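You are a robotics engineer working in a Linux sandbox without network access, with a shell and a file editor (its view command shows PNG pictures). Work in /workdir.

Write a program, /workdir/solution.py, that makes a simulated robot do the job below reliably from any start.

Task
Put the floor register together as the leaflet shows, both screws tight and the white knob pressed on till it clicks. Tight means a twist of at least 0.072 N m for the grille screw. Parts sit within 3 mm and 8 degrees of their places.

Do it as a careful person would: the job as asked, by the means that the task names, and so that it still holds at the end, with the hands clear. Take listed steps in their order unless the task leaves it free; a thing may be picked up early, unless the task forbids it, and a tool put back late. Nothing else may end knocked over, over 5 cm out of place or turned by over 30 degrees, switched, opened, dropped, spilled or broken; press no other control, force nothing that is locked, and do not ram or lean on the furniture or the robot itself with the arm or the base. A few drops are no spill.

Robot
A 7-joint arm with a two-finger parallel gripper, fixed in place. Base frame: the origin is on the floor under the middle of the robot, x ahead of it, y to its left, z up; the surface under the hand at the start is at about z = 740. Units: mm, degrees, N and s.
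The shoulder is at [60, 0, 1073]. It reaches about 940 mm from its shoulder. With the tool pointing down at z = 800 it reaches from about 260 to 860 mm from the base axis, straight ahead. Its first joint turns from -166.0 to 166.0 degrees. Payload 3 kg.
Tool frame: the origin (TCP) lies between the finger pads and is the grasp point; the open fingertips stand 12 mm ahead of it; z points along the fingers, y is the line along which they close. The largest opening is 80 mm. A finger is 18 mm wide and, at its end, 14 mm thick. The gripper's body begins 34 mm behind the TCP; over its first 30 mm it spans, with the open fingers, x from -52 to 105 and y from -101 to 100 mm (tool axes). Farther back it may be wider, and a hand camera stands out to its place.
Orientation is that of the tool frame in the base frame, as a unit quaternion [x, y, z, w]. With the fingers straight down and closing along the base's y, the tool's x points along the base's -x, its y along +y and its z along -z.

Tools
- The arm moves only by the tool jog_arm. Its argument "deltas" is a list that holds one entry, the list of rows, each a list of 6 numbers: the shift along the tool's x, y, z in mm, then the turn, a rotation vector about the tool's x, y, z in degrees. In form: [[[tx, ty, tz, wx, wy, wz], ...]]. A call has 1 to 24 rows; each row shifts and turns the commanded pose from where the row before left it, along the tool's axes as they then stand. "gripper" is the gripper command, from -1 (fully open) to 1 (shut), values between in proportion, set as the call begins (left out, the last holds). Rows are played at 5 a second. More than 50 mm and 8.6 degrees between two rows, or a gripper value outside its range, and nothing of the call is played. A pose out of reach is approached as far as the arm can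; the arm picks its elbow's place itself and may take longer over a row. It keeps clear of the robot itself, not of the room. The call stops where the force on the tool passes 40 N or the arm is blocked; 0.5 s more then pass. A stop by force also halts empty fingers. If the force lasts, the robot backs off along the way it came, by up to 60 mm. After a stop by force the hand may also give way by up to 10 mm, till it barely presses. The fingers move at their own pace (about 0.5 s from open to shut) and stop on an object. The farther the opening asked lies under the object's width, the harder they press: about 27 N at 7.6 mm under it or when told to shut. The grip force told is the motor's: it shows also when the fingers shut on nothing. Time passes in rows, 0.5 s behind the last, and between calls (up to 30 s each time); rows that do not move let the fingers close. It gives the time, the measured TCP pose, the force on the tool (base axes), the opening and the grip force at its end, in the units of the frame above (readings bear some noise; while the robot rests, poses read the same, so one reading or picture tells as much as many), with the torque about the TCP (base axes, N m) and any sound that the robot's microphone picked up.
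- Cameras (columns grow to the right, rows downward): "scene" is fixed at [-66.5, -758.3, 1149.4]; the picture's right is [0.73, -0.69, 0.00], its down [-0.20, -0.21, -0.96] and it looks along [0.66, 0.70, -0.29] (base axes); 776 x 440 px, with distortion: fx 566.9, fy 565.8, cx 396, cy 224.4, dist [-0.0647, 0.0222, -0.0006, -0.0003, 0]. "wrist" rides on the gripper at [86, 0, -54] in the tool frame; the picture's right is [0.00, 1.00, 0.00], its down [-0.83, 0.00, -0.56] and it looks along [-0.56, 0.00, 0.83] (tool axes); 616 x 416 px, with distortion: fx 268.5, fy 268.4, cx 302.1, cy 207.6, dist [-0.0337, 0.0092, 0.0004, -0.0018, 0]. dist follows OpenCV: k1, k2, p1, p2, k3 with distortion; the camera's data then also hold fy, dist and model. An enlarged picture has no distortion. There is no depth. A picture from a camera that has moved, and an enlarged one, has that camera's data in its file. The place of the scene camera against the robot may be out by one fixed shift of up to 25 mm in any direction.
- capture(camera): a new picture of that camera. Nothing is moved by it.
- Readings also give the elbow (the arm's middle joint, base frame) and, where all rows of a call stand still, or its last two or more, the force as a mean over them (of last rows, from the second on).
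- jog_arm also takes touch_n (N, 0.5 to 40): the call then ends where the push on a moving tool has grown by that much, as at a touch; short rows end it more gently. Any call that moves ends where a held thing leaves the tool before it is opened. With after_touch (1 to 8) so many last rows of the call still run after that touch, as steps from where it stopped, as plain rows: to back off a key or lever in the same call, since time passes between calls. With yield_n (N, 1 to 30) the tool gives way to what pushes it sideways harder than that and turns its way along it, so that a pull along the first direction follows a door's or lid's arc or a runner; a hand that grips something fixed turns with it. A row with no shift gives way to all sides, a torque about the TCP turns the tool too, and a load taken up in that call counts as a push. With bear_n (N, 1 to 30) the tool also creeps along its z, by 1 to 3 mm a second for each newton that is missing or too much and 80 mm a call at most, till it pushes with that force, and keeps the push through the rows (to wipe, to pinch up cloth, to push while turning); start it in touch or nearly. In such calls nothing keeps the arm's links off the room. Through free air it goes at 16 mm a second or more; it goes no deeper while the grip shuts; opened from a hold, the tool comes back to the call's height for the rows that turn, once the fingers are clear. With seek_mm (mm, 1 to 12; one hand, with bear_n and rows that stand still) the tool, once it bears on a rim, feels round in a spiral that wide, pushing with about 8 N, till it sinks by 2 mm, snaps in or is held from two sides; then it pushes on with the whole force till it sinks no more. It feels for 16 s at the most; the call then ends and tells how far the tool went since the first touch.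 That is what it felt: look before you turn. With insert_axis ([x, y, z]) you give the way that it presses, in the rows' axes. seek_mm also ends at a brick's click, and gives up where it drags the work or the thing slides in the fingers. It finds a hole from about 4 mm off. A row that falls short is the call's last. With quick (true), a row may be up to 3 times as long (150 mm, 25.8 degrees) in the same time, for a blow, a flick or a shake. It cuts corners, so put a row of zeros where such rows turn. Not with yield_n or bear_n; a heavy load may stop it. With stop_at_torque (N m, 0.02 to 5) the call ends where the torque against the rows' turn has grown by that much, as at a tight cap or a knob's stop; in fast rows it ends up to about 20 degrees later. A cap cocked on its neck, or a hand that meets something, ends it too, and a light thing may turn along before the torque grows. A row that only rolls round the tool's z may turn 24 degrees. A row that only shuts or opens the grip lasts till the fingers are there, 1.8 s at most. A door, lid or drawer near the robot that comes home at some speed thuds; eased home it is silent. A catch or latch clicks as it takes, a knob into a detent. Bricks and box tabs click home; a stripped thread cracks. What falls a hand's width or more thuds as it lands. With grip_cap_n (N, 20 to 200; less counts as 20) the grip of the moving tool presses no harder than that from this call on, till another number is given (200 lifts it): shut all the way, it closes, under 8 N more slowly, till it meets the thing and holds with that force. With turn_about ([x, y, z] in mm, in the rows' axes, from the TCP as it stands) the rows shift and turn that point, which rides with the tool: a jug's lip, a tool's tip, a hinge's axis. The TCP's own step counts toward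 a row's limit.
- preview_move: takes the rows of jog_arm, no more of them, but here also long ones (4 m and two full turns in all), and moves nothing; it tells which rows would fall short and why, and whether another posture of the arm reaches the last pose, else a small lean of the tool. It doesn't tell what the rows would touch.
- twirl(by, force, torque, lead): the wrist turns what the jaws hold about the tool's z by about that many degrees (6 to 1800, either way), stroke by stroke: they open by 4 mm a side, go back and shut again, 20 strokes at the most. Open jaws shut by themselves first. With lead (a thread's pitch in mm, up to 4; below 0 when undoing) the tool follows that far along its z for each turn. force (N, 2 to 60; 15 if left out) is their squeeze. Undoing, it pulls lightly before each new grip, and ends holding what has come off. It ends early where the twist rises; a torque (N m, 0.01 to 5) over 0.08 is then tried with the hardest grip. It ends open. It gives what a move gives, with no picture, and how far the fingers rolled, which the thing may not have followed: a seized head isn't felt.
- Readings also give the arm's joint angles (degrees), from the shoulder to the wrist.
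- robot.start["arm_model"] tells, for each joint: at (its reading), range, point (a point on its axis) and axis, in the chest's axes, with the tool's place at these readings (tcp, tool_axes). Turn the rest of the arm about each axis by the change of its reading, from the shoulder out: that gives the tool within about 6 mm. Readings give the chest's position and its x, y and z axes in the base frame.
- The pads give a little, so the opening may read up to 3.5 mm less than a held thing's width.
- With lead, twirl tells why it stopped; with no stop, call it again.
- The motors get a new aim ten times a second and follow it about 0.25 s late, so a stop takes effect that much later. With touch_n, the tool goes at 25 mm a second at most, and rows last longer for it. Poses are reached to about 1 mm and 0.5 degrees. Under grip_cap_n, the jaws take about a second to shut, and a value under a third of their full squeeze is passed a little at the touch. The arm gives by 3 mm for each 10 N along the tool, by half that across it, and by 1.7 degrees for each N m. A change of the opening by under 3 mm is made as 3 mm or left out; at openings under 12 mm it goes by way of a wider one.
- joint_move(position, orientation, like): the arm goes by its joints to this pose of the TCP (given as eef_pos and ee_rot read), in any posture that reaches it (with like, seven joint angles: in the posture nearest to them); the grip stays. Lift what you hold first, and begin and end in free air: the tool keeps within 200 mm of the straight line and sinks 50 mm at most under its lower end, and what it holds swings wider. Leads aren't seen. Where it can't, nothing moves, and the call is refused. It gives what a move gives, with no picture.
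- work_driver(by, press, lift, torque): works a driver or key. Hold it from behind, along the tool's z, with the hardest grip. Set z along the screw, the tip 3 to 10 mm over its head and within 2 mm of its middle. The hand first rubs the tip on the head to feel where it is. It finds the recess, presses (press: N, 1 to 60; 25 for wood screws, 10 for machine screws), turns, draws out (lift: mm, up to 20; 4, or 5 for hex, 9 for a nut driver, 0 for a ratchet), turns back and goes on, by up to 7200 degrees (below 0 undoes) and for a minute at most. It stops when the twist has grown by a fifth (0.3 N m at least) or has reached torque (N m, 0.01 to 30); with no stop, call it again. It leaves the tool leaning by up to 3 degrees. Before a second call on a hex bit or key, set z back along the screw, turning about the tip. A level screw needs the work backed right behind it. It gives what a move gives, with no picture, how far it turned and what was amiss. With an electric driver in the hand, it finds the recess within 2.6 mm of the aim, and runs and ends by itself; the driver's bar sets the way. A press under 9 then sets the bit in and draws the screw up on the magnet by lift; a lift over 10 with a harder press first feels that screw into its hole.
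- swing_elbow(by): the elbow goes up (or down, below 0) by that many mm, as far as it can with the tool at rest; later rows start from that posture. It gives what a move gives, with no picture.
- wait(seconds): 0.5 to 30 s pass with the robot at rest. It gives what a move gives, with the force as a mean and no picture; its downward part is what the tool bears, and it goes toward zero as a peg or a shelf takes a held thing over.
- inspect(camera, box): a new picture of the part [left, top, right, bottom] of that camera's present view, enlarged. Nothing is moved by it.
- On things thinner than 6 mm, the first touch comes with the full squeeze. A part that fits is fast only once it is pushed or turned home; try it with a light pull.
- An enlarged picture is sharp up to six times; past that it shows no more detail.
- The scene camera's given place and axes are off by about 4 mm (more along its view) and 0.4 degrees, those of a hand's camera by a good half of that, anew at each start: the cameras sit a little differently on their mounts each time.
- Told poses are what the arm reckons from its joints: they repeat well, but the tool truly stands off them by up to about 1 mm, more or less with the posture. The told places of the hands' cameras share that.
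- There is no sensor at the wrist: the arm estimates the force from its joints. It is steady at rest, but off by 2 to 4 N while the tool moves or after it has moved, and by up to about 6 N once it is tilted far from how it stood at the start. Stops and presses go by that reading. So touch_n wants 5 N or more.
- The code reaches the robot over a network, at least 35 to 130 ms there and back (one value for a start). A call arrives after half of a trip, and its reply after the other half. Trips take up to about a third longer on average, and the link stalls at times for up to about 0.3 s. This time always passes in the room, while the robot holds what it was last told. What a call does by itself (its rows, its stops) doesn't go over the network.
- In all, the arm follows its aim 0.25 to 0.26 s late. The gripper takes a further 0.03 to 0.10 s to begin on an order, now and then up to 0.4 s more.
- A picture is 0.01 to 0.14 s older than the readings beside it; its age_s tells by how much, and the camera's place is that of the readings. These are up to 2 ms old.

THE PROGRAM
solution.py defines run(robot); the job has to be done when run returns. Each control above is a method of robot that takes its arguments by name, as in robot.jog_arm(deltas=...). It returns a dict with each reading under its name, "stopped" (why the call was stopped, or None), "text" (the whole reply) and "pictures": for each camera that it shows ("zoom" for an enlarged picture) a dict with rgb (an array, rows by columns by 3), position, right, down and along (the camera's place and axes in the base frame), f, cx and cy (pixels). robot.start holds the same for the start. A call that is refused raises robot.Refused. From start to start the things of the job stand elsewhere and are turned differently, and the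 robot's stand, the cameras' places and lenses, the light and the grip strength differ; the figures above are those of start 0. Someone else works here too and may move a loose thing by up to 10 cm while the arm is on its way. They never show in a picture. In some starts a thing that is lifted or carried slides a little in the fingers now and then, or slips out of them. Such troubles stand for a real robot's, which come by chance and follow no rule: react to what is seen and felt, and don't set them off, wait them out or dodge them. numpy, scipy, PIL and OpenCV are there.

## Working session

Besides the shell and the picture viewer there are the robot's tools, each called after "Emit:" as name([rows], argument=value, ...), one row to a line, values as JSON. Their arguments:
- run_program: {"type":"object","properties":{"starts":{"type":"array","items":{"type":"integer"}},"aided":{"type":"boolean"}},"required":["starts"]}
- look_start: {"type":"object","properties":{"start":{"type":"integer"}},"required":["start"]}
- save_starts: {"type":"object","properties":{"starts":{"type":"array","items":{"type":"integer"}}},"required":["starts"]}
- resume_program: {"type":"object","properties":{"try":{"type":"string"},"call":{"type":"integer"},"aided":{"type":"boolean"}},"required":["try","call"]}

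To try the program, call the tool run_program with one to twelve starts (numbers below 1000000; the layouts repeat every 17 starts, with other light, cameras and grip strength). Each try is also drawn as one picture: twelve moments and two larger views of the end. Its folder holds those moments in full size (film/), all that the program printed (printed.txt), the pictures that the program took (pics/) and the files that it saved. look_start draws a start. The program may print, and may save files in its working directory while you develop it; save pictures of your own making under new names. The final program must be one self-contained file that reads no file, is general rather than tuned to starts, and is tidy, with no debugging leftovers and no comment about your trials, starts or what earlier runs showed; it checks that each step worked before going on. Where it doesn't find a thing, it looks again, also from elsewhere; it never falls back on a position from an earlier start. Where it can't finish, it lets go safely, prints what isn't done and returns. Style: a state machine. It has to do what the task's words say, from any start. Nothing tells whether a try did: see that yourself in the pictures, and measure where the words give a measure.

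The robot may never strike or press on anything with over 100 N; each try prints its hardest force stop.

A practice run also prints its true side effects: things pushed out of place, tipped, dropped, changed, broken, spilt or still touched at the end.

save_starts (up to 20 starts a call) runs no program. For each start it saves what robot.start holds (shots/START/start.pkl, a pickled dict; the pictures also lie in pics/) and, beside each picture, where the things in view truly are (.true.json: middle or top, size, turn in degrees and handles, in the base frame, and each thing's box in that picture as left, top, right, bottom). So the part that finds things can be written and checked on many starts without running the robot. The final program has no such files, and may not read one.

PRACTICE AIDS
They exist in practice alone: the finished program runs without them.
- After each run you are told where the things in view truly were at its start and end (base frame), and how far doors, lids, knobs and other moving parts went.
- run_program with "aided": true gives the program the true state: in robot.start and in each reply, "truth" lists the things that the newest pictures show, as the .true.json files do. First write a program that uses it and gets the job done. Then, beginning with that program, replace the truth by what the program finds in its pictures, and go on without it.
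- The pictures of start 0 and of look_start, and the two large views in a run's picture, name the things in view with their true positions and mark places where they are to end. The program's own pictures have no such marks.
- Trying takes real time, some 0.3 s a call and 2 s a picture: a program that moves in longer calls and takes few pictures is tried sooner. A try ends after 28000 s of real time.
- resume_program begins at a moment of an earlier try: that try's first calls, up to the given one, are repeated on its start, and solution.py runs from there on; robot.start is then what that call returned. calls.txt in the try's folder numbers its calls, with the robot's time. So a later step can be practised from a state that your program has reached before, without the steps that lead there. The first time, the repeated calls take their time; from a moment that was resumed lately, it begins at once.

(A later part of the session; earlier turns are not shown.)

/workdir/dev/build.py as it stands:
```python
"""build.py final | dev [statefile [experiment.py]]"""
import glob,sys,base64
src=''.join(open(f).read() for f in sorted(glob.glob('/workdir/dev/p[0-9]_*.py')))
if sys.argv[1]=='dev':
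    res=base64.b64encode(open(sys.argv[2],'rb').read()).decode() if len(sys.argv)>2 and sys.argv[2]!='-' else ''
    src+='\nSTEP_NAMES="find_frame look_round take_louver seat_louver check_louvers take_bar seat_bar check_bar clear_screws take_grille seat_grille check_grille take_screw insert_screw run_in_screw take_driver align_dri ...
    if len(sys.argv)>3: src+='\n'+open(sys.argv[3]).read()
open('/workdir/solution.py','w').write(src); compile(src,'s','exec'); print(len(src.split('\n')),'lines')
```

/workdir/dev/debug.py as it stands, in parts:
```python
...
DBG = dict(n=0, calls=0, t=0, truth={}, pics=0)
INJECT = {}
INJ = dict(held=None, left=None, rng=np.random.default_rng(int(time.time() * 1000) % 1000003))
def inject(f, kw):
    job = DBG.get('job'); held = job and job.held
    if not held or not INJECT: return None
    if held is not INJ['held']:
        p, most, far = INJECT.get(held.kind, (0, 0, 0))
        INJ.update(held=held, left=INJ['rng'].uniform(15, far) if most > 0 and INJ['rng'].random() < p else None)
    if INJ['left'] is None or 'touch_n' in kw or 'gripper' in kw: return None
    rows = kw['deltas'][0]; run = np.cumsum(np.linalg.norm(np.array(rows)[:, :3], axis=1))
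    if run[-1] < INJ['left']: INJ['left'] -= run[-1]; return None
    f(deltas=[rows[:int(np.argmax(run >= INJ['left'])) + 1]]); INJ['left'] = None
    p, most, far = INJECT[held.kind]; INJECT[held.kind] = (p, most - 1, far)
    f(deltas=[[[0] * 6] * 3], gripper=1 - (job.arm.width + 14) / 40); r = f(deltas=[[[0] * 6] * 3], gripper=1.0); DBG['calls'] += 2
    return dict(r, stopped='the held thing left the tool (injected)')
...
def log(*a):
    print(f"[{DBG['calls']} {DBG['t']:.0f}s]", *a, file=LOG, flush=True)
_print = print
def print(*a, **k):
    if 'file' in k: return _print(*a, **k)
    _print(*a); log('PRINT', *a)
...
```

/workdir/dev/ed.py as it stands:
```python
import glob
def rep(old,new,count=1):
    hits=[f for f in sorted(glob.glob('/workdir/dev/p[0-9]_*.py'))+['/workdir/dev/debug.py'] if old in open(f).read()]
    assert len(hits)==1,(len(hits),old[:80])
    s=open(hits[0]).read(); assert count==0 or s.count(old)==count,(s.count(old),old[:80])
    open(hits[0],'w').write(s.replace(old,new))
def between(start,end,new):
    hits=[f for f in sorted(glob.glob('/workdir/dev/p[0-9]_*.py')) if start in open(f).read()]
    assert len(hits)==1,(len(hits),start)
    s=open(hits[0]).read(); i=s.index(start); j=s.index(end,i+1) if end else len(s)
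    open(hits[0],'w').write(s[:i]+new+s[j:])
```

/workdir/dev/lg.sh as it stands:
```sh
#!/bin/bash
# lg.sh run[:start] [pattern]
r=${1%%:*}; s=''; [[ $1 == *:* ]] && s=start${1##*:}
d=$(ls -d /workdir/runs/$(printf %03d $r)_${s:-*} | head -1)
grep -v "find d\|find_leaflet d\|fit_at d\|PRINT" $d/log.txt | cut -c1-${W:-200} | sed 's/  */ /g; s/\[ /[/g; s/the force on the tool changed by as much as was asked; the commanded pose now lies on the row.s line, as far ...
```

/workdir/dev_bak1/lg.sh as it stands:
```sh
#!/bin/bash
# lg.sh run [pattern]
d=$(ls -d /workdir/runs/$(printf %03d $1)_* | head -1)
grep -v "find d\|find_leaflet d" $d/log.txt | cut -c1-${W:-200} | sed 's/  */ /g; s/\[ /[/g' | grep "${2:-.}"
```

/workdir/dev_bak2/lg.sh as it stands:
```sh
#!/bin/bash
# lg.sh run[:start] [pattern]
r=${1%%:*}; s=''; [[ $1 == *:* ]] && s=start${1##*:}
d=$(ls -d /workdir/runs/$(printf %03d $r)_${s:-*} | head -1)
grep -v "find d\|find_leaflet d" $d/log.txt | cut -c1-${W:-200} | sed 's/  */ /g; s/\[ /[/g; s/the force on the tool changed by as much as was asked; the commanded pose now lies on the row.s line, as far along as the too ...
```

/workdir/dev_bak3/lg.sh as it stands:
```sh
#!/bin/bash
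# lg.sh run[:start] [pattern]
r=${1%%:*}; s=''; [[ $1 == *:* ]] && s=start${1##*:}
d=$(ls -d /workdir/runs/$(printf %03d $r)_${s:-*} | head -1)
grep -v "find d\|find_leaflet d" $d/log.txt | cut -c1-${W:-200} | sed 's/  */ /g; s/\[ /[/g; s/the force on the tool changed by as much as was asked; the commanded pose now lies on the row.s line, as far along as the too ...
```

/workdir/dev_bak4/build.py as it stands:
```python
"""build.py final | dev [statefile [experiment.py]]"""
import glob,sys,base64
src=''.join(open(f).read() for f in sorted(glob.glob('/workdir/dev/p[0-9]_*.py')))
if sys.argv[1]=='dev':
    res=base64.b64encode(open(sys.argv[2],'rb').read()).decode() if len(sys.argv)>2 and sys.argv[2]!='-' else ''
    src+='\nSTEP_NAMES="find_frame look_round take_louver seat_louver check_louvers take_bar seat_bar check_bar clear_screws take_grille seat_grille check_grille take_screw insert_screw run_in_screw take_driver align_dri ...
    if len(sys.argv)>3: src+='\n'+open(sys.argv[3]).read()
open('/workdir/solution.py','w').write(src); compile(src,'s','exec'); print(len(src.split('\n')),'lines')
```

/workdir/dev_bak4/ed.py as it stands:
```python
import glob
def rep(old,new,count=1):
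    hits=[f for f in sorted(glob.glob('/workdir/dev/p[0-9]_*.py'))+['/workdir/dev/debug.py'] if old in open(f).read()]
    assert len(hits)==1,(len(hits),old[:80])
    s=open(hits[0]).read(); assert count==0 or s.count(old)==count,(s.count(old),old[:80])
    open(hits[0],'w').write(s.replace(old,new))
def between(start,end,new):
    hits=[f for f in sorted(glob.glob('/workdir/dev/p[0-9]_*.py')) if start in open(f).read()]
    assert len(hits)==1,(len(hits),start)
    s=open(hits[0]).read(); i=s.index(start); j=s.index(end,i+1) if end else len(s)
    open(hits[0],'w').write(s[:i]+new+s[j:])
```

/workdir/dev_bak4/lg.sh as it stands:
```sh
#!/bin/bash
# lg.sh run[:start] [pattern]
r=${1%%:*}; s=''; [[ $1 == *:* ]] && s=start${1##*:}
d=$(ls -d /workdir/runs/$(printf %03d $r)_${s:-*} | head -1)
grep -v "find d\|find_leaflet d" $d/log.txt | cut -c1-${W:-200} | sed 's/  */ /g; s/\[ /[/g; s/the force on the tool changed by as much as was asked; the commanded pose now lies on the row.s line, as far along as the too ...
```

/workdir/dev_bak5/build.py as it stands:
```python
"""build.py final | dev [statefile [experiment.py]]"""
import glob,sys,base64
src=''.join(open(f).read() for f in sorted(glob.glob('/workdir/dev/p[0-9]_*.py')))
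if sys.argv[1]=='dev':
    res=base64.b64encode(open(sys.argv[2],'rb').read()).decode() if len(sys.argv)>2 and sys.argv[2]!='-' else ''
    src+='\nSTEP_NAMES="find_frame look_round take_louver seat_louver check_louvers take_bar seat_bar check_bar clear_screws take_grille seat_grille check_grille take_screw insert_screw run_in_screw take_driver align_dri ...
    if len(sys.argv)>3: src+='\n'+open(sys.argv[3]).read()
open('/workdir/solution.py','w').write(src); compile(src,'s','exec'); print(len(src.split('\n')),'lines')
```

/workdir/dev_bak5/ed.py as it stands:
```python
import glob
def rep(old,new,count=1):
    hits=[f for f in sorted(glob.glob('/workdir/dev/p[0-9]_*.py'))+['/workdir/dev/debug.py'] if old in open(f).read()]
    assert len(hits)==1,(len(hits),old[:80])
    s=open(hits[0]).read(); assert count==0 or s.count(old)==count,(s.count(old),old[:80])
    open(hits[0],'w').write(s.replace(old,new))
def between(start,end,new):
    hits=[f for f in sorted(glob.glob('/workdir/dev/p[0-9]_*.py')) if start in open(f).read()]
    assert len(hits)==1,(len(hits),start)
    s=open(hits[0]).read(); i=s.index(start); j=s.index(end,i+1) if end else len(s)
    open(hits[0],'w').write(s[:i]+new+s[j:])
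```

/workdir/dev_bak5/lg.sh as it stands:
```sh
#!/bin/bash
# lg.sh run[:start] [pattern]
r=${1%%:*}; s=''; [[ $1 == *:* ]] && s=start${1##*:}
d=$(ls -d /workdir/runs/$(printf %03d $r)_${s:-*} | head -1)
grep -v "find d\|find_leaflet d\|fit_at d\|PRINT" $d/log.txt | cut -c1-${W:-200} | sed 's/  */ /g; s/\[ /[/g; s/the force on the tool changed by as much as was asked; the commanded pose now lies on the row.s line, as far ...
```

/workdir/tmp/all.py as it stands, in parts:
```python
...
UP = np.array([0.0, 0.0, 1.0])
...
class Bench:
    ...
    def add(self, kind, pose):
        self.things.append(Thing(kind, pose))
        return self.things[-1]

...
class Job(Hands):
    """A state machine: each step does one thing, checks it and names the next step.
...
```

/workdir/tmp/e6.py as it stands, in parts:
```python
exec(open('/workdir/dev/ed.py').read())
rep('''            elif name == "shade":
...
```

```bash
cd /workdir; python3 - <<'E'
exec(open('/workdir/dev/ed.py').read())
rep('''    p, most, far = INJECT[held.kind]; INJECT''','''    g = INJ['rng']
    if g.random() < WILD:
        r = f(deltas=[[[0] * 6] * 2]); R = Rotation.from_quat(r['ee_rot']).as_matrix(); w = g.uniform(-1, 1, 3) * [45, 40, 0]
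        f(deltas=[[[*(R.T @ UP * g.uniform(25, 40)), 0, 0, 0]] * 2 + [[0, 0, 0, *(w / 8)]] * 8]); DBG['calls'] += 2; log('WILD', w)
    p, most, far = INJECT[held.kind]; INJECT''')
rep('''INJECT = {}
''','''INJECT = {}; WILD = 0
''')
rep("np.random.default_rng(int(time.time() * 1000) % 1000003)","np.random.default_rng()")
E
cat > dev/xa.py <<'E'
INJECT = {'louver': (0.6, 3, 480)}; WILD = 0.7
def take_bar(job): print('LOUVERS DONE'); raise SystemExit
def _stop(job): log('END'); _print('END OK'); job.done.add('stop')
_stop.__name__ = 'stop'; Job.take_bar = _stop
_next = Job.next_task
Job.next_task = lambda job: None if 'stop' in job.done else _next(job)
E
sed -i '2d' dev/xa.py; python3 dev/build.py dev - dev/xa.py
```

```text
2684 lines
```

Emit:
run_program(starts=[173,174,175,176,177,178,179,180,181,182,183,184])

```text
start 173: the program ran to its end; ended at 638 s after 347 calls; force stops 0; side effects: none; picture: runs/051_start173/film.png
truly, at the start (base frame, mm): louver middle [501.0, -57.0, 750.0], turned -151.0 degrees; louver middle [605.0, -7.0, 750.0], turned -23.0 degrees; louver middle [736.0, 44.0, 750.0], turned 94.0 degrees; louver middle [575.0, 136.0, 750.0], turned 147.0 degrees; louver middle [601.0, -160.0, 750.0], turned 20.0 degrees; louver middle [712.0, -230.0, 750.0], turned -43.0 degrees; louver middle [678.0, -93.0, 750.0], turned 66.0 degrees; tie bar middle [286.0, -717.0, 772.0], turned -126.0 degrees; floor grille middle [271.0, -256.0, 745.0], turned -128.0 degrees; grille screw middle [272.0, -188.0, 750.0], turned 33.0 degrees; grille screw middle [398.0, -536.0, 743.0], turned 24.0 degrees; slide knob middle [247.0, -470.0, 749.0], turned -142.0 degrees; register frame middle [421.0, -350.0, 768.0], turned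 -135.0 degrees; screw block middle [177.0, -516.0, 749.0], turned -135.0 degrees; leaflet middle [621.0, -537.0, 873.0], turned -135.0 degrees
truly, at the end (base frame, mm): louver middle [451.0, -321.0, 762.0], turned -135.0 degrees; louver middle [480.0, -291.0, 762.0], turned -135.0 degrees; louver middle [361.0, -410.0, 762.0], turned -135.0 degrees; louver middle [421.0, -351.0, 762.0], turned -135.0 degrees; louver middle [391.0, -380.0, 762.0], turned -135.0 degrees; louver middle [509.0, -261.0, 762.0], turned -135.0 degrees; louver middle [331.0, -440.0, 762.0], turned -135.0 degrees; tie bar middle [286.0, -717.0, 772.0], turned -126.0 degrees; floor grille middle [271.0, -256.0, 745.0], turned -128.0 degrees; grille screw middle [272.0, -188.0, 750.0], turned 33.0 degrees; grille screw middle [398.0, -536.0, 743.0], turned 24.0 degrees; slide knob middle [247.0, -470.0, 749.0], turned -142.0 degrees; register frame middle [421.0, -350.0, 768.0], turned -135.0 degrees; leaflet middle [621.0, -537.0, 873.0], turned -135.0 degrees; screw block middle [177.0, -516.0, 749.0], turned -135.0 degrees; slotted block middle [286.0, -717.0, 749.0], turned -126.0 degrees
seat_louver: the arm stopped: the held thing left the tool (injected)
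seat_louver: the arm stopped: the held thing left the tool (injected)
lay_stray: the arm stopped: the held thing left the tool (injected)
seat_louver: the arm stopped: stopped in row 9: the held thing left the tool; the commanded pose is now the measured one
END OK
Not done: the tie bar, the grille, the knob, 2 screws to put in
calls 347 pics 61 sim 637s real 685s cpu 41s

start 174: the program ran to its end; ended at 638 s after 366 calls; force stops 0; side effects: none; picture: runs/051_start174/film.png
truly, at the start (base frame, mm): louver middle [452.0, 280.0, 750.0], turned -73.0 degrees; louver middle [816.0, 320.0, 750.0], turned -112.0 degrees; louver middle [704.0, 212.0, 750.0], turned 8.0 degrees; louver middle [588.0, 479.0, 750.0], turned 61.0 degrees; louver middle [390.0, 404.0, 750.0], turned -105.0 degrees; louver middle [601.0, 319.0, 750.0], turned -34.0 degrees; louver middle [387.0, 514.0, 750.0], turned -180.0 degrees; tie bar middle [669.0, -301.0, 772.0], turned -96.0 degrees; floor grille middle [416.0, 12.0, 745.0], turned -96.0 degrees; grille screw middle [582.0, -162.0, 743.0], turned 92.0 degrees; slide knob middle [598.0, -258.0, 749.0], turned 163.0 degrees; register frame middle [595.0, 50.0, 768.0], turned -90.0 degrees
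truly, at the end (base frame, mm): louver middle [596.0, 49.0, 762.0], turned -90.0 degrees; louver middle [595.0, -35.0, 762.0], turned -90.0 degrees; louver middle [596.0, 7.0, 762.0], turned -90.0 degrees; louver middle [595.0, -76.0, 762.0], turned -90.0 degrees; louver middle [595.0, 134.0, 762.0], turned -90.0 degrees; louver middle [595.0, 176.0, 762.0], turned -90.0 degrees; louver middle [595.0, 92.0, 762.0], turned -90.0 degrees; tie bar middle [669.0, -301.0, 772.0], turned -96.0 degrees; floor grille middle [416.0, 12.0, 745.0], turned -96.0 degrees; grille screw middle [693.0, 29.0, 743.0], turned -29.0 degrees; grille screw middle [582.0, -162.0, 743.0], turned 92.0 degrees; slide knob middle [598.0, -258.0, 749.0], turned 163.0 degrees; register frame middle [595.0, 50.0, 768.0], turned -90.0 degrees; leaflet middle [849.0, -17.0, 873.0], turned -90.0 degrees; screw block middle [540.0, -240.0, 749.0], turned -90.0 degrees; slotted block middle [669.0, -301.0, 749.0], turned -96.0 degrees
take_louver: the louver is not where it was
seat_louver: the arm stopped: stopped in row 5: the held thing left the tool; the commanded pose is now the measured one
seat_louver: the arm stopped: the held thing left the tool (injected)
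seat_louver: the arm stopped: the held thing left the tool (injected)
seat_louver: the arm stopped: the held thing left the tool (injected)
END OK
Not done: the tie bar, the grille, the knob, 2 screws to put in
calls 366 pics 69 sim 638s real 707s cpu 40s

start 175: the program ran to its end; ended at 1071 s after 579 calls; force stops 0; side effects: none; picture: runs/051_start175/film.png
truly, at the start (base frame, mm): louver middle [454.0, 423.0, 750.0], turned 151.0 degrees; louver middle [585.0, 427.0, 750.0], turned -74.0 degrees; louver middle [432.0, 528.0, 750.0], turned -81.0 degrees; louver middle [453.0, 648.0, 750.0], turned -165.0 degrees; louver middle [792.0, 437.0, 750.0], turned 50.0 degrees; louver middle [566.0, 612.0, 750.0], turned -70.0 degrees; louver middle [613.0, 510.0, 750.0], turned -90.0 degrees; tie bar middle [681.0, -187.0, 772.0], turned -93.0 degrees; floor grille middle [456.0, 146.0, 745.0], turned -90.0 degrees; grille screw middle [614.0, -219.0, 743.0], turned -80.0 degrees; grille screw middle [501.0, 75.0, 755.0], turned 3.0 degrees; slide knob middle [624.0, -327.0, 749.0], turned -42.0 degrees; register frame middle [645.0, 150.0, 768.0], turned -90.0 degrees
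truly, at the end (base frame, mm): louver middle [645.0, 234.0, 762.0], turned -90.0 degrees; louver middle [646.0, 108.0, 762.0], turned -90.0 degrees; louver middle [646.0, 275.0, 762.0], turned -90.0 degrees; louver middle [645.0, 150.0, 762.0], turned -90.0 degrees; louver middle [792.0, 437.0, 750.0], turned 50.0 degrees; louver middle [645.0, 66.0, 762.0], turned -90.0 degrees; louver middle [645.0, 192.0, 762.0], turned -90.0 degrees; tie bar middle [681.0, -187.0, 772.0], turned -93.0 degrees; floor grille middle [456.0, 146.0, 745.0], turned -90.0 degrees; grille screw middle [614.0, -219.0, 743.0], turned -80.0 degrees; slide knob middle [624.0, -327.0, 749.0], turned -42.0 degrees; register frame middle [645.0, 150.0, 768.0], turned -90.0 degrees; leaflet middle [881.0, 106.0, 873.0], turned -85.0 degrees
seat_louver: the arm stopped: the held thing left the tool (injected)
seat_louver: the arm stopped: the held thing left the tool (injected)
seat_louver: the arm stopped: the held thing left the tool (injected)
take_louver: the louver is not where it was
take_louver: no louver lies handy
push_stray: the louver lies where the fingers cannot reach it
push_stray: the louver lies where the fingers cannot reach it
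push_stray: the louver lies where the fingers cannot reach it
push_stray: the louver lies where the fingers cannot reach it
push_stray: the louver lies where the fingers cannot reach it
push_stray: the louver lies where the fingers cannot reach it
push_stray: the louver lies where the fingers cannot reach it
push_stray: the louver lies where the fingers cannot reach it
push_stray: the louver lies where the fingers cannot reach it
Not done: 1 louvers, the tie bar, the grille, the knob, 2 screws to put in, the louver to find or put in its place
calls 579 pics 124 sim 1071s real 1069s cpu 110s

start 176: the program ran to its end; ended at 385 s after 217 calls; force stops 0; side effects: none; picture: runs/051_start176/film.png
truly, at the start (base frame, mm): louver middle [449.0, 350.0, 750.0], turned -100.0 degrees; louver middle [357.0, 564.0, 750.0], turned -111.0 degrees; louver middle [330.0, 402.0, 750.0], turned -40.0 degrees; louver middle [487.0, 564.0, 750.0], turned -134.0 degrees; louver middle [573.0, 296.0, 750.0], turned 36.0 degrees; louver middle [695.0, 281.0, 750.0], turned 7.0 degrees; louver middle [689.0, 482.0, 750.0], turned 70.0 degrees; tie bar middle [571.0, -301.0, 772.0], turned -92.0 degrees; floor grille middle [379.0, 60.0, 745.0], turned -84.0 degrees; grille screw middle [412.0, -202.0, 743.0], turned -157.0 degrees; grille screw middle [691.0, -310.0, 743.0], turned -70.0 degrees; slide knob middle [631.0, -438.0, 749.0], turned 149.0 degrees; register frame middle [545.0, 50.0, 768.0], turned -90.0 degrees
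truly, at the end (base frame, mm): louver middle [545.0, 91.0, 762.0], turned -90.0 degrees; louver middle [545.0, 133.0, 762.0], turned -90.0 degrees; louver middle [545.0, 49.0, 762.0], turned -90.0 degrees; louver middle [545.0, 175.0, 762.0], turned -90.0 degrees; louver middle [545.0, -77.0, 762.0], turned -90.0 degrees; louver middle [545.0, 7.0, 762.0], turned -90.0 degrees; louver middle [545.0, -35.0, 762.0], turned -90.0 degrees; tie bar middle [571.0, -301.0, 772.0], turned -92.0 degrees; floor grille middle [379.0, 60.0, 745.0], turned -84.0 degrees; grille screw middle [412.0, -202.0, 743.0], turned -157.0 degrees; grille screw middle [691.0, -310.0, 743.0], turned -70.0 degrees; slide knob middle [631.0, -438.0, 749.0], turned 149.0 degrees; register frame middle [545.0, 50.0, 768.0], turned -90.0 degrees; leaflet middle [813.0, -23.0, 873.0], turned -90.0 degrees; screw block middle [490.0, -240.0, 749.0], turned -90.0 degrees; slotted block middle [571.0, -301.0, 749.0], turned -92.0 degrees
seat_louver: the arm stopped: the held thing left the tool (injected)
END OK
Not done: the tie bar, the grille, the knob, 2 screws to put in
calls 217 pics 35 sim 384s real 448s cpu 18s

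start 177: the program ran to its end; ended at 640 s after 364 calls; force stops 0; side effects: none; picture: runs/051_start177/film.png
truly, at the start (base frame, mm): louver middle [291.0, 545.0, 750.0], turned 159.0 degrees; louver middle [161.0, 532.0, 750.0], turned -41.0 degrees; louver middle [128.0, 431.0, 750.0], turned 47.0 degrees; louver middle [92.0, 662.0, 750.0], turned 69.0 degrees; louver middle [429.0, 620.0, 750.0], turned -129.0 degrees; louver middle [340.0, 780.0, 750.0], turned 145.0 degrees; louver middle [183.0, 777.0, 750.0], turned 2.0 degrees; tie bar middle [758.0, 226.0, 772.0], turned -44.0 degrees; floor grille middle [401.0, 282.0, 745.0], turned -50.0 degrees; grille screw middle [563.0, 481.0, 743.0], turned -134.0 degrees; grille screw middle [744.0, 69.0, 743.0], turned -136.0 degrees; slide knob middle [818.0, 266.0, 749.0], turned -124.0 degrees; register frame middle [491.0, 421.0, 768.0], turned -45.0 degrees; leaflet middle [681.0, 603.0, 873.0], turned -42.0 degrees
truly, at the end (base frame, mm): louver middle [432.0, 480.0, 762.0], turned -45.0 degrees; louver middle [491.0, 421.0, 762.0], turned -45.0 degrees; louver middle [552.0, 362.0, 762.0], turned -45.0 degrees; louver middle [462.0, 450.0, 762.0], turned -45.0 degrees; louver middle [522.0, 392.0, 762.0], turned -45.0 degrees; louver middle [581.0, 332.0, 762.0], turned -45.0 degrees; louver middle [403.0, 510.0, 762.0], turned -45.0 degrees; tie bar middle [758.0, 226.0, 772.0], turned -44.0 degrees; floor grille middle [401.0, 282.0, 745.0], turned -50.0 degrees; grille screw middle [563.0, 481.0, 743.0], turned -134.0 degrees; grille screw middle [744.0, 69.0, 743.0], turned -136.0 degrees; slide knob middle [818.0, 266.0, 749.0], turned -124.0 degrees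; register frame middle [492.0, 421.0, 768.0], turned -45.0 degrees; leaflet middle [681.0, 603.0, 873.0], turned -42.0 degrees; screw block middle [658.0, 177.0, 749.0], turned -45.0 degrees; slotted block middle [758.0, 226.0, 749.0], turned -44.0 degrees
seat_louver: the arm stopped: the held thing left the tool (injected)
take_louver: the louver is not where it was
take_louver: the louver is not where it was
seat_louver: the arm stopped: the held thing left the tool (injected)
seat_louver: the arm stopped: the held thing left the tool (injected)
END OK
Not done: the tie bar, the grille, the knob, 2 screws to put in
calls 364 pics 69 sim 640s real 708s cpu 46s

start 178: the program ran to its end; ended at 579 s after 330 calls; force stops 0; side effects: none; picture: runs/051_start178/film.png
truly, at the start (base frame, mm): louver middle [548.0, 292.0, 750.0], turned 54.0 degrees; louver middle [385.0, 370.0, 750.0], turned -33.0 degrees; louver middle [378.0, 496.0, 750.0], turned 133.0 degrees; louver middle [485.0, 469.0, 750.0], turned -9.0 degrees; louver middle [711.0, 315.0, 750.0], turned 154.0 degrees; louver middle [678.0, 449.0, 750.0], turned 168.0 degrees; louver middle [652.0, 140.0, 750.0], turned 7.0 degrees; tie bar middle [582.0, -366.0, 772.0], turned -106.0 degrees; floor grille middle [374.0, 5.0, 745.0], turned -92.0 degrees; grille screw middle [668.0, -65.0, 743.0], turned -93.0 degrees; grille screw middle [395.0, -217.0, 743.0], turned -64.0 degrees; slide knob middle [649.0, -174.0, 749.0], turned 54.0 degrees; register frame middle [545.0, 0.0, 768.0], turned -90.0 degrees
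truly, at the end (base frame, mm): louver middle [545.0, -41.0, 762.0], turned -90.0 degrees; louver middle [545.0, -83.0, 762.0], turned -90.0 degrees; louver middle [546.0, 43.0, 762.0], turned -90.0 degrees; louver middle [545.0, -126.0, 762.0], turned -90.0 degrees; louver middle [545.0, 1.0, 762.0], turned -90.0 degrees; louver middle [546.0, 126.0, 762.0], turned -90.0 degrees; louver middle [545.0, 85.0, 762.0], turned -90.0 degrees; tie bar middle [582.0, -366.0, 772.0], turned -106.0 degrees; floor grille middle [374.0, 5.0, 745.0], turned -92.0 degrees; grille screw middle [668.0, -65.0, 743.0], turned -93.0 degrees; grille screw middle [395.0, -217.0, 743.0], turned -64.0 degrees; slide knob middle [649.0, -174.0, 749.0], turned 54.0 degrees; register frame middle [545.0, 0.0, 768.0], turned -90.0 degrees; leaflet middle [809.0, -5.0, 873.0], turned -90.0 degrees; screw block middle [490.0, -290.0, 749.0], turned -90.0 degrees; slotted block middle [582.0, -366.0, 749.0], turned -106.0 degrees
seat_louver: the arm stopped: the held thing left the tool (injected)
seat_louver: the arm stopped: the held thing left the tool (injected)
seat_louver: the arm stopped: the held thing left the tool (injected)
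END OK
Not done: the tie bar, the grille, the knob, 2 screws to put in
calls 330 pics 56 sim 579s real 653s cpu 32s

start 179: the program ran to its end; ended at 905 s after 550 calls; force stops 1, the hardest at 40 N; side effects: none; picture: runs/051_start179/film.png
truly, at the start (base frame, mm): louver middle [420.0, 240.0, 750.0], turned -101.0 degrees; louver middle [410.0, 363.0, 750.0], turned -96.0 degrees; louver middle [314.0, 390.0, 750.0], turned 173.0 degrees; louver middle [411.0, 488.0, 750.0], turned 93.0 degrees; louver middle [562.0, 222.0, 750.0], turned -83.0 degrees; louver middle [541.0, 345.0, 750.0], turned -90.0 degrees; louver middle [592.0, 438.0, 750.0], turned 161.0 degrees; tie bar middle [676.0, -345.0, 772.0], turned -76.0 degrees; floor grille middle [380.0, 2.0, 745.0], turned -91.0 degrees; grille screw middle [398.0, -88.0, 751.0], turned -51.0 degrees; grille screw middle [340.0, -207.0, 743.0], turned -175.0 degrees; slide knob middle [564.0, -452.0, 749.0], turned -12.0 degrees; register frame middle [545.0, 0.0, 768.0], turned -90.0 degrees
truly, at the end (base frame, mm): louver middle [545.0, 42.0, 762.0], turned -90.0 degrees; louver middle [546.0, 83.0, 762.0], turned -90.0 degrees; louver middle [546.0, -1.0, 762.0], turned -90.0 degrees; louver middle [544.0, -126.0, 762.0], turned -90.0 degrees; louver middle [545.0, -85.0, 762.0], turned -90.0 degrees; louver middle [544.0, 126.0, 762.0], turned -90.0 degrees; louver middle [545.0, -43.0, 762.0], turned -90.0 degrees; tie bar middle [676.0, -345.0, 772.0], turned -76.0 degrees; floor grille middle [380.0, 2.0, 745.0], turned -91.0 degrees; grille screw middle [398.0, -88.0, 751.0], turned -51.0 degrees; grille screw middle [340.0, -207.0, 743.0], turned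 -175.0 degrees; slide knob middle [564.0, -452.0, 749.0], turned -12.0 degrees; register frame middle [545.0, 0.0, 768.0], turned -90.0 degrees; leaflet middle [810.0, 83.0, 873.0], turned -91.0 degrees; screw block middle [490.0, -290.0, 749.0], turned -90.0 degrees; slotted block middle [676.0, -345.0, 749.0], turned -76.0 degrees
seat_louver: the arm stopped: the held thing left the tool (injected)
seat_louver: the arm stopped: the held thing left the tool (injected)
seat_louver: the arm stopped: the held thing left the tool (injected)
seat_louver: the louver does not go down into its notches
take_louver: the fingers missed the louver
END OK
Not done: the tie bar, the grille, the knob, 2 screws to put in
calls 550 pics 96 sim 904s real 1049s cpu 53s

start 180: the program ran to its end; ended at 929 s after 592 calls; force stops 0; side effects: none; picture: runs/051_start180/film.png
truly, at the start (base frame, mm): louver middle [402.0, 327.0, 750.0], turned -83.0 degrees; louver middle [481.0, 446.0, 750.0], turned -88.0 degrees; louver middle [524.0, 583.0, 750.0], turned -133.0 degrees; louver middle [352.0, 441.0, 750.0], turned 143.0 degrees; louver middle [511.0, 342.0, 750.0], turned 25.0 degrees; louver middle [363.0, 583.0, 750.0], turned 64.0 degrees; louver middle [643.0, 354.0, 750.0], turned -156.0 degrees; tie bar middle [566.0, -289.0, 772.0], turned -81.0 degrees; floor grille middle [397.0, 87.0, 745.0], turned -90.0 degrees; grille screw middle [642.0, -244.0, 743.0], turned -99.0 degrees; grille screw middle [658.0, -354.0, 743.0], turned -17.0 degrees; slide knob middle [754.0, -252.0, 749.0], turned -102.0 degrees; register frame middle [545.0, 100.0, 768.0], turned -90.0 degrees; leaflet middle [753.0, 15.0, 873.0], turned -89.0 degrees
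truly, at the end (base frame, mm): louver middle [544.0, 226.0, 762.0], turned -90.0 degrees; louver middle [644.0, 376.0, 750.0], turned -90.0 degrees; louver middle [525.0, 582.0, 750.0], turned -131.0 degrees; louver middle [352.0, 441.0, 750.0], turned 143.0 degrees; louver middle [576.0, 345.0, 750.0], turned 25.0 degrees; louver middle [375.0, 318.0, 750.0], turned -44.0 degrees; tie bar middle [566.0, -289.0, 772.0], turned -81.0 degrees; floor grille middle [397.0, 87.0, 745.0], turned -90.0 degrees; grille screw middle [642.0, -244.0, 743.0], turned -99.0 degrees; grille screw middle [658.0, -354.0, 743.0], turned -17.0 degrees; slide knob middle [754.0, -252.0, 749.0], turned -102.0 degrees
take_louver: the arm stopped: stopped in row 5: the held thing left the tool; the commanded pose is now the measured one
seat_louver: the arm stopped: the held thing left the tool (injected)
seat_louver: the louver does not go down into its notches
recover: the arm stopped: the held thing left the tool (injected)
seat_louver: the arm stopped: the held thing left the tool (injected)
take_louver: the arm stopped: stopped in row 4: the held thing left the tool; the commanded pose is now the measured one
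seat_louver: the louver does not go down into its notches
seat_louver: the louver does not go down into its notches
seat_louver: the louver does not go down into its notches
seat_louver: the louver does not go down into its notches
seat_louver: the louver does not go down into its notches
Not done: 6 louvers, the tie bar, the grille, the knob, 2 screws to put in, the louver to find or put in its place
calls 592 pics 107 sim 929s real 1084s cpu 63s

start 181: the program ran to its end; ended at 554 s after 313 calls; force stops 0; side effects: none; picture: runs/051_start181/film.png
truly, at the start (base frame, mm): louver middle [516.0, -21.0, 750.0], turned -127.0 degrees; louver middle [555.0, 143.0, 750.0], turned -47.0 degrees; louver middle [607.0, 96.0, 750.0], turned -50.0 degrees; louver middle [701.0, 137.0, 750.0], turned -138.0 degrees; louver middle [778.0, 77.0, 750.0], turned 126.0 degrees; louver middle [671.0, -53.0, 750.0], turned -5.0 degrees; louver middle [756.0, -147.0, 750.0], turned 175.0 degrees; tie bar middle [219.0, -581.0, 772.0], turned -125.0 degrees; floor grille middle [351.0, -184.0, 745.0], turned -142.0 degrees; grille screw middle [285.0, -173.0, 754.0], turned -79.0 degrees; grille screw middle [279.0, -217.0, 749.0], turned -176.0 degrees; slide knob middle [324.0, -449.0, 749.0], turned -38.0 degrees
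truly, at the end (base frame, mm): louver middle [521.0, -250.0, 762.0], turned -135.0 degrees; louver middle [551.0, -221.0, 762.0], turned -135.0 degrees; louver middle [401.0, -368.0, 762.0], turned -135.0 degrees; louver middle [492.0, -280.0, 762.0], turned -135.0 degrees; louver middle [581.0, -190.0, 762.0], turned -135.0 degrees; louver middle [432.0, -339.0, 762.0], turned -135.0 degrees; louver middle [462.0, -309.0, 762.0], turned -135.0 degrees; tie bar middle [219.0, -581.0, 772.0], turned -125.0 degrees; floor grille middle [351.0, -184.0, 745.0], turned -142.0 degrees; grille screw middle [285.0, -173.0, 754.0], turned -79.0 degrees; grille screw middle [279.0, -217.0, 749.0], turned -176.0 degrees; slide knob middle [324.0, -449.0, 749.0], turned -38.0 degrees; register frame middle [491.0, -279.0, 768.0], turned -135.0 degrees; leaflet middle [598.0, -459.0, 873.0], turned -128.0 degrees; screw block middle [247.0, -445.0, 749.0], turned -135.0 degrees; cross screwdriver middle [131.0, -436.0, 755.0], turned -142.0 degrees
seat_louver: the arm stopped: the held thing left the tool (injected)
seat_louver: the arm stopped: the held thing left the tool (injected)
seat_louver: the arm stopped: the held thing left the tool (injected)
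END OK
Not done: the tie bar, the grille, the knob, 2 screws to put in
calls 313 pics 55 sim 554s real 625s cpu 41s

start 182: the program ran to its end; ended at 612 s after 342 calls; force stops 0; side effects: none; picture: runs/051_start182/film.png
truly, at the start (base frame, mm): louver middle [487.0, 535.0, 750.0], turned 157.0 degrees; louver middle [353.0, 334.0, 750.0], turned -15.0 degrees; louver middle [671.0, 276.0, 750.0], turned -7.0 degrees; louver middle [374.0, 496.0, 750.0], turned -18.0 degrees; louver middle [497.0, 276.0, 750.0], turned -103.0 degrees; louver middle [524.0, 352.0, 750.0], turned -91.0 degrees; louver middle [620.0, 476.0, 750.0], turned -53.0 degrees; tie bar middle [575.0, -278.0, 772.0], turned -92.0 degrees; floor grille middle [393.0, 31.0, 745.0], turned -93.0 degrees; grille screw middle [668.0, -34.0, 743.0], turned -123.0 degrees; grille screw middle [463.0, -326.0, 743.0], turned 93.0 degrees; slide knob middle [636.0, -106.0, 749.0], turned -104.0 degrees
truly, at the end (base frame, mm): louver middle [546.0, 91.0, 762.0], turned -90.0 degrees; louver middle [546.0, -35.0, 762.0], turned -90.0 degrees; louver middle [545.0, 50.0, 762.0], turned -90.0 degrees; louver middle [544.0, 133.0, 762.0], turned -90.0 degrees; louver middle [545.0, -77.0, 762.0], turned -90.0 degrees; louver middle [545.0, 176.0, 762.0], turned -90.0 degrees; louver middle [545.0, 7.0, 762.0], turned -90.0 degrees; tie bar middle [575.0, -278.0, 772.0], turned -92.0 degrees; floor grille middle [393.0, 31.0, 745.0], turned -93.0 degrees; grille screw middle [668.0, -34.0, 743.0], turned -123.0 degrees; grille screw middle [463.0, -326.0, 743.0], turned 93.0 degrees; slide knob middle [636.0, -106.0, 749.0], turned -104.0 degrees; register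 frame middle [545.0, 50.0, 768.0], turned -90.0 degrees; leaflet middle [819.0, 74.0, 873.0], turned -92.0 degrees; screw block middle [490.0, -240.0, 749.0], turned -90.0 degrees; slotted block middle [575.0, -278.0, 749.0], turned -92.0 degrees
take_louver: the louver is not where it was
seat_louver: the arm stopped: the held thing left the tool (injected)
take_stray: the arm stopped: the held thing left the tool (injected)
seat_louver: the arm stopped: the held thing left the tool (injected)
END OK
Not done: the tie bar, the grille, the knob, 2 screws to put in
calls 342 pics 61 sim 612s real 671s cpu 40s

start 183: the program ran to its end; ended at 676 s after 379 calls; force stops 0; side effects: none; picture: runs/051_start183/film.png
truly, at the start (base frame, mm): louver middle [384.0, 322.0, 750.0], turned 109.0 degrees; louver middle [498.0, 448.0, 750.0], turned -92.0 degrees; louver middle [345.0, 485.0, 750.0], turned -110.0 degrees; louver middle [500.0, 587.0, 750.0], turned -136.0 degrees; louver middle [496.0, 344.0, 750.0], turned 154.0 degrees; louver middle [660.0, 358.0, 750.0], turned 2.0 degrees; louver middle [590.0, 356.0, 750.0], turned -12.0 degrees; tie bar middle [601.0, -258.0, 772.0], turned -85.0 degrees; floor grille middle [380.0, 61.0, 745.0], turned -97.0 degrees; grille screw middle [390.0, -329.0, 743.0], turned -106.0 degrees; grille screw middle [631.0, 2.0, 743.0], turned 21.0 degrees; slide knob middle [774.0, -211.0, 749.0], turned -164.0 degrees; register frame middle [545.0, 100.0, 768.0], turned -90.0 degrees; screw block middle [490.0, -190.0, 749.0], turned -90.0 degrees; cross screwdriver middle [341.0, -252.0, 755.0], turned -91.0 degrees
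truly, at the end (base frame, mm): louver middle [545.0, -26.0, 762.0], turned -90.0 degrees; louver middle [545.0, 226.0, 762.0], turned -90.0 degrees; louver middle [546.0, 142.0, 762.0], turned -90.0 degrees; louver middle [545.0, 184.0, 762.0], turned -90.0 degrees; louver middle [546.0, 58.0, 762.0], turned -90.0 degrees; louver middle [545.0, 100.0, 762.0], turned -90.0 degrees; louver middle [546.0, 16.0, 762.0], turned -90.0 degrees; tie bar middle [601.0, -258.0, 772.0], turned -85.0 degrees; floor grille middle [380.0, 61.0, 745.0], turned -97.0 degrees; grille screw middle [390.0, -329.0, 743.0], turned -106.0 degrees; grille screw middle [631.0, 2.0, 743.0], turned 21.0 degrees; slide knob middle [774.0, -211.0, 749.0], turned -164.0 degrees; register frame middle [545.0, 100.0, 768.0], turned -90.0 degrees; leaflet middle [810.0, 169.0, 873.0], turned -85.0 degrees; screw block middle [490.0, -190.0, 749.0], turned -90.0 degrees; slotted block middle [601.0, -258.0, 749.0], turned -85.0 degrees
seat_louver: the arm stopped: the held thing left the tool (injected)
seat_louver: the arm stopped: the held thing left the tool (injected)
seat_louver: the arm stopped: the held thing left the tool (injected)
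END OK
Not done: the tie bar, the grille, the knob, 2 screws to put in
calls 379 pics 67 sim 676s real 749s cpu 49s

start 184: the program ran to its end; ended at 657 s after 369 calls; force stops 0; side effects: none; picture: runs/051_start184/film.png
truly, at the start (base frame, mm): louver middle [460.0, 284.0, 750.0], turned -84.0 degrees; louver middle [476.0, 359.0, 750.0], turned -86.0 degrees; louver middle [360.0, 320.0, 750.0], turned -11.0 degrees; louver middle [462.0, 481.0, 750.0], turned 64.0 degrees; louver middle [573.0, 526.0, 750.0], turned -16.0 degrees; louver middle [611.0, 398.0, 750.0], turned -89.0 degrees; louver middle [773.0, 327.0, 750.0], turned 99.0 degrees; tie bar middle [707.0, -301.0, 772.0], turned -93.0 degrees; floor grille middle [443.0, 55.0, 745.0], turned -87.0 degrees; grille screw middle [383.0, -89.0, 753.0], turned -144.0 degrees; grille screw middle [648.0, -215.0, 743.0], turned -95.0 degrees; slide knob middle [474.0, -172.0, 749.0], turned 37.0 degrees
truly, at the end (base frame, mm): louver middle [595.0, 92.0, 762.0], turned -90.0 degrees; louver middle [595.0, 134.0, 762.0], turned -90.0 degrees; louver middle [595.0, 50.0, 762.0], turned -90.0 degrees; louver middle [595.0, 8.0, 762.0], turned -90.0 degrees; louver middle [595.0, 176.0, 762.0], turned -90.0 degrees; louver middle [596.0, -34.0, 762.0], turned -90.0 degrees; louver middle [595.0, -76.0, 762.0], turned -90.0 degrees; tie bar middle [707.0, -301.0, 772.0], turned -93.0 degrees; floor grille middle [443.0, 55.0, 745.0], turned -87.0 degrees; grille screw middle [383.0, -89.0, 753.0], turned -144.0 degrees; grille screw middle [648.0, -215.0, 743.0], turned -95.0 degrees; slide knob middle [474.0, -172.0, 749.0], turned 37.0 degrees; register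 frame middle [595.0, 50.0, 768.0], turned -90.0 degrees; leaflet middle [850.0, 43.0, 873.0], turned -89.0 degrees; screw block middle [540.0, -240.0, 749.0], turned -90.0 degrees; slotted block middle [707.0, -301.0, 749.0], turned -93.0 degrees
take_louver: the arm stopped: the held thing left the tool (injected)
take_louver: the fingers missed the louver
seat_louver: the arm stopped: the held thing left the tool (injected)
seat_louver: the arm stopped: the held thing left the tool (injected)
END OK
Not done: the tie bar, the grille, the knob, 2 screws to put in
calls 369 pics 68 sim 657s real 707s cpu 42s
```

```bash
cd /workdir; for s in 173 174 175 176 177 178 179 180 181 182 183 184; do echo == $s; W=170 dev/lg.sh 51:$s "SEARCH|STEP (take_stray|push_stray|lay_stray)" | sed -E 's/array//g; s/, .x., \([^)]*\)//' | cut -c1-130 | head -14; done
```

```text
== 173
== 174
== 175
== 176
== 177
== 178
== 179
== 180
== 181
== 182
== 183
== 184
```

```bash
cd /workdir; ls runs | tail -15; cat dev/lg.sh; echo; cat dev/ev.sh; echo; cat dev/xa.py; wc -l dev/p*.py
```

```text
048_start172
049_start163
050_start163
051_start173
051_start174
051_start175
051_start176
051_start177
051_start178
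051_start179
051_start180
051_start181
051_start182
051_start183
051_start184
#!/bin/bash
# lg.sh run[:start] [pattern]
r=${1%%:*}; s=''; [[ $1 == *:* ]] && s=start${1##*:}
d=$(ls -d /workdir/runs/$(printf %03d $r)_${s:-*} | head -1)
grep -v "find d\|find_leaflet d\|fit_at d\|PRINT" $d/log.txt | cut -c1-${W:-200} | sed 's/  */ /g; s/\[ /[/g; s/the force on the tool changed by as much as was asked; the commanded pose now lies on the row.s line, as far along as the tool got/touch/' | grep "${2:-.}"

#!/bin/bash
# events of a batch
for d in /workdir/runs/$(printf %03d $1)_start${2:-*}; do s=${d##*start}; echo "== $s"; W=300 /workdir/dev/lg.sh $1:$s | grep "left the tool\|passed its limit\|thud\|STEP\|TROUBLE\|Traceback\|Error" | awk '/STEP/{st=$4;next} /PRINT/{next} /TROUBLE.*arm stopped/{next} {print st, $0}' | sed 's/the commanded pose is now the measured one//; s/(the readings are from after the stop)//; s/jog_arm//; s/the force on the tool passed its limit at/LIMIT/; s/the held thing left the tool/LEFT/; s/stopped in//; s/ TROUBLE [a-z_]*//; s/  */ /g' | head -${N:-9} | cut -c1-${C:-140}; done

INJECT = {'louver': (0.6, 3, 480)}; WILD = 0.7
def _stop(job): log('END'); _print('END OK'); job.done.add('stop')
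_stop.__name__ = 'stop'; Job.take_bar = _stop
_next = Job.next_task
Job.next_task = lambda job: None if 'stop' in job.done else _next(job)
   128 dev/p0_base.py
   359 dev/p1_vision.py
   118 dev/p2_parts.py
   293 dev/p3_arm.py
   663 dev/p4_job.py
   251 dev/p5_steps.py
   294 dev/p6_screws.py
   216 dev/p7_driver.py
   203 dev/p9_run.py
  2525 total
```

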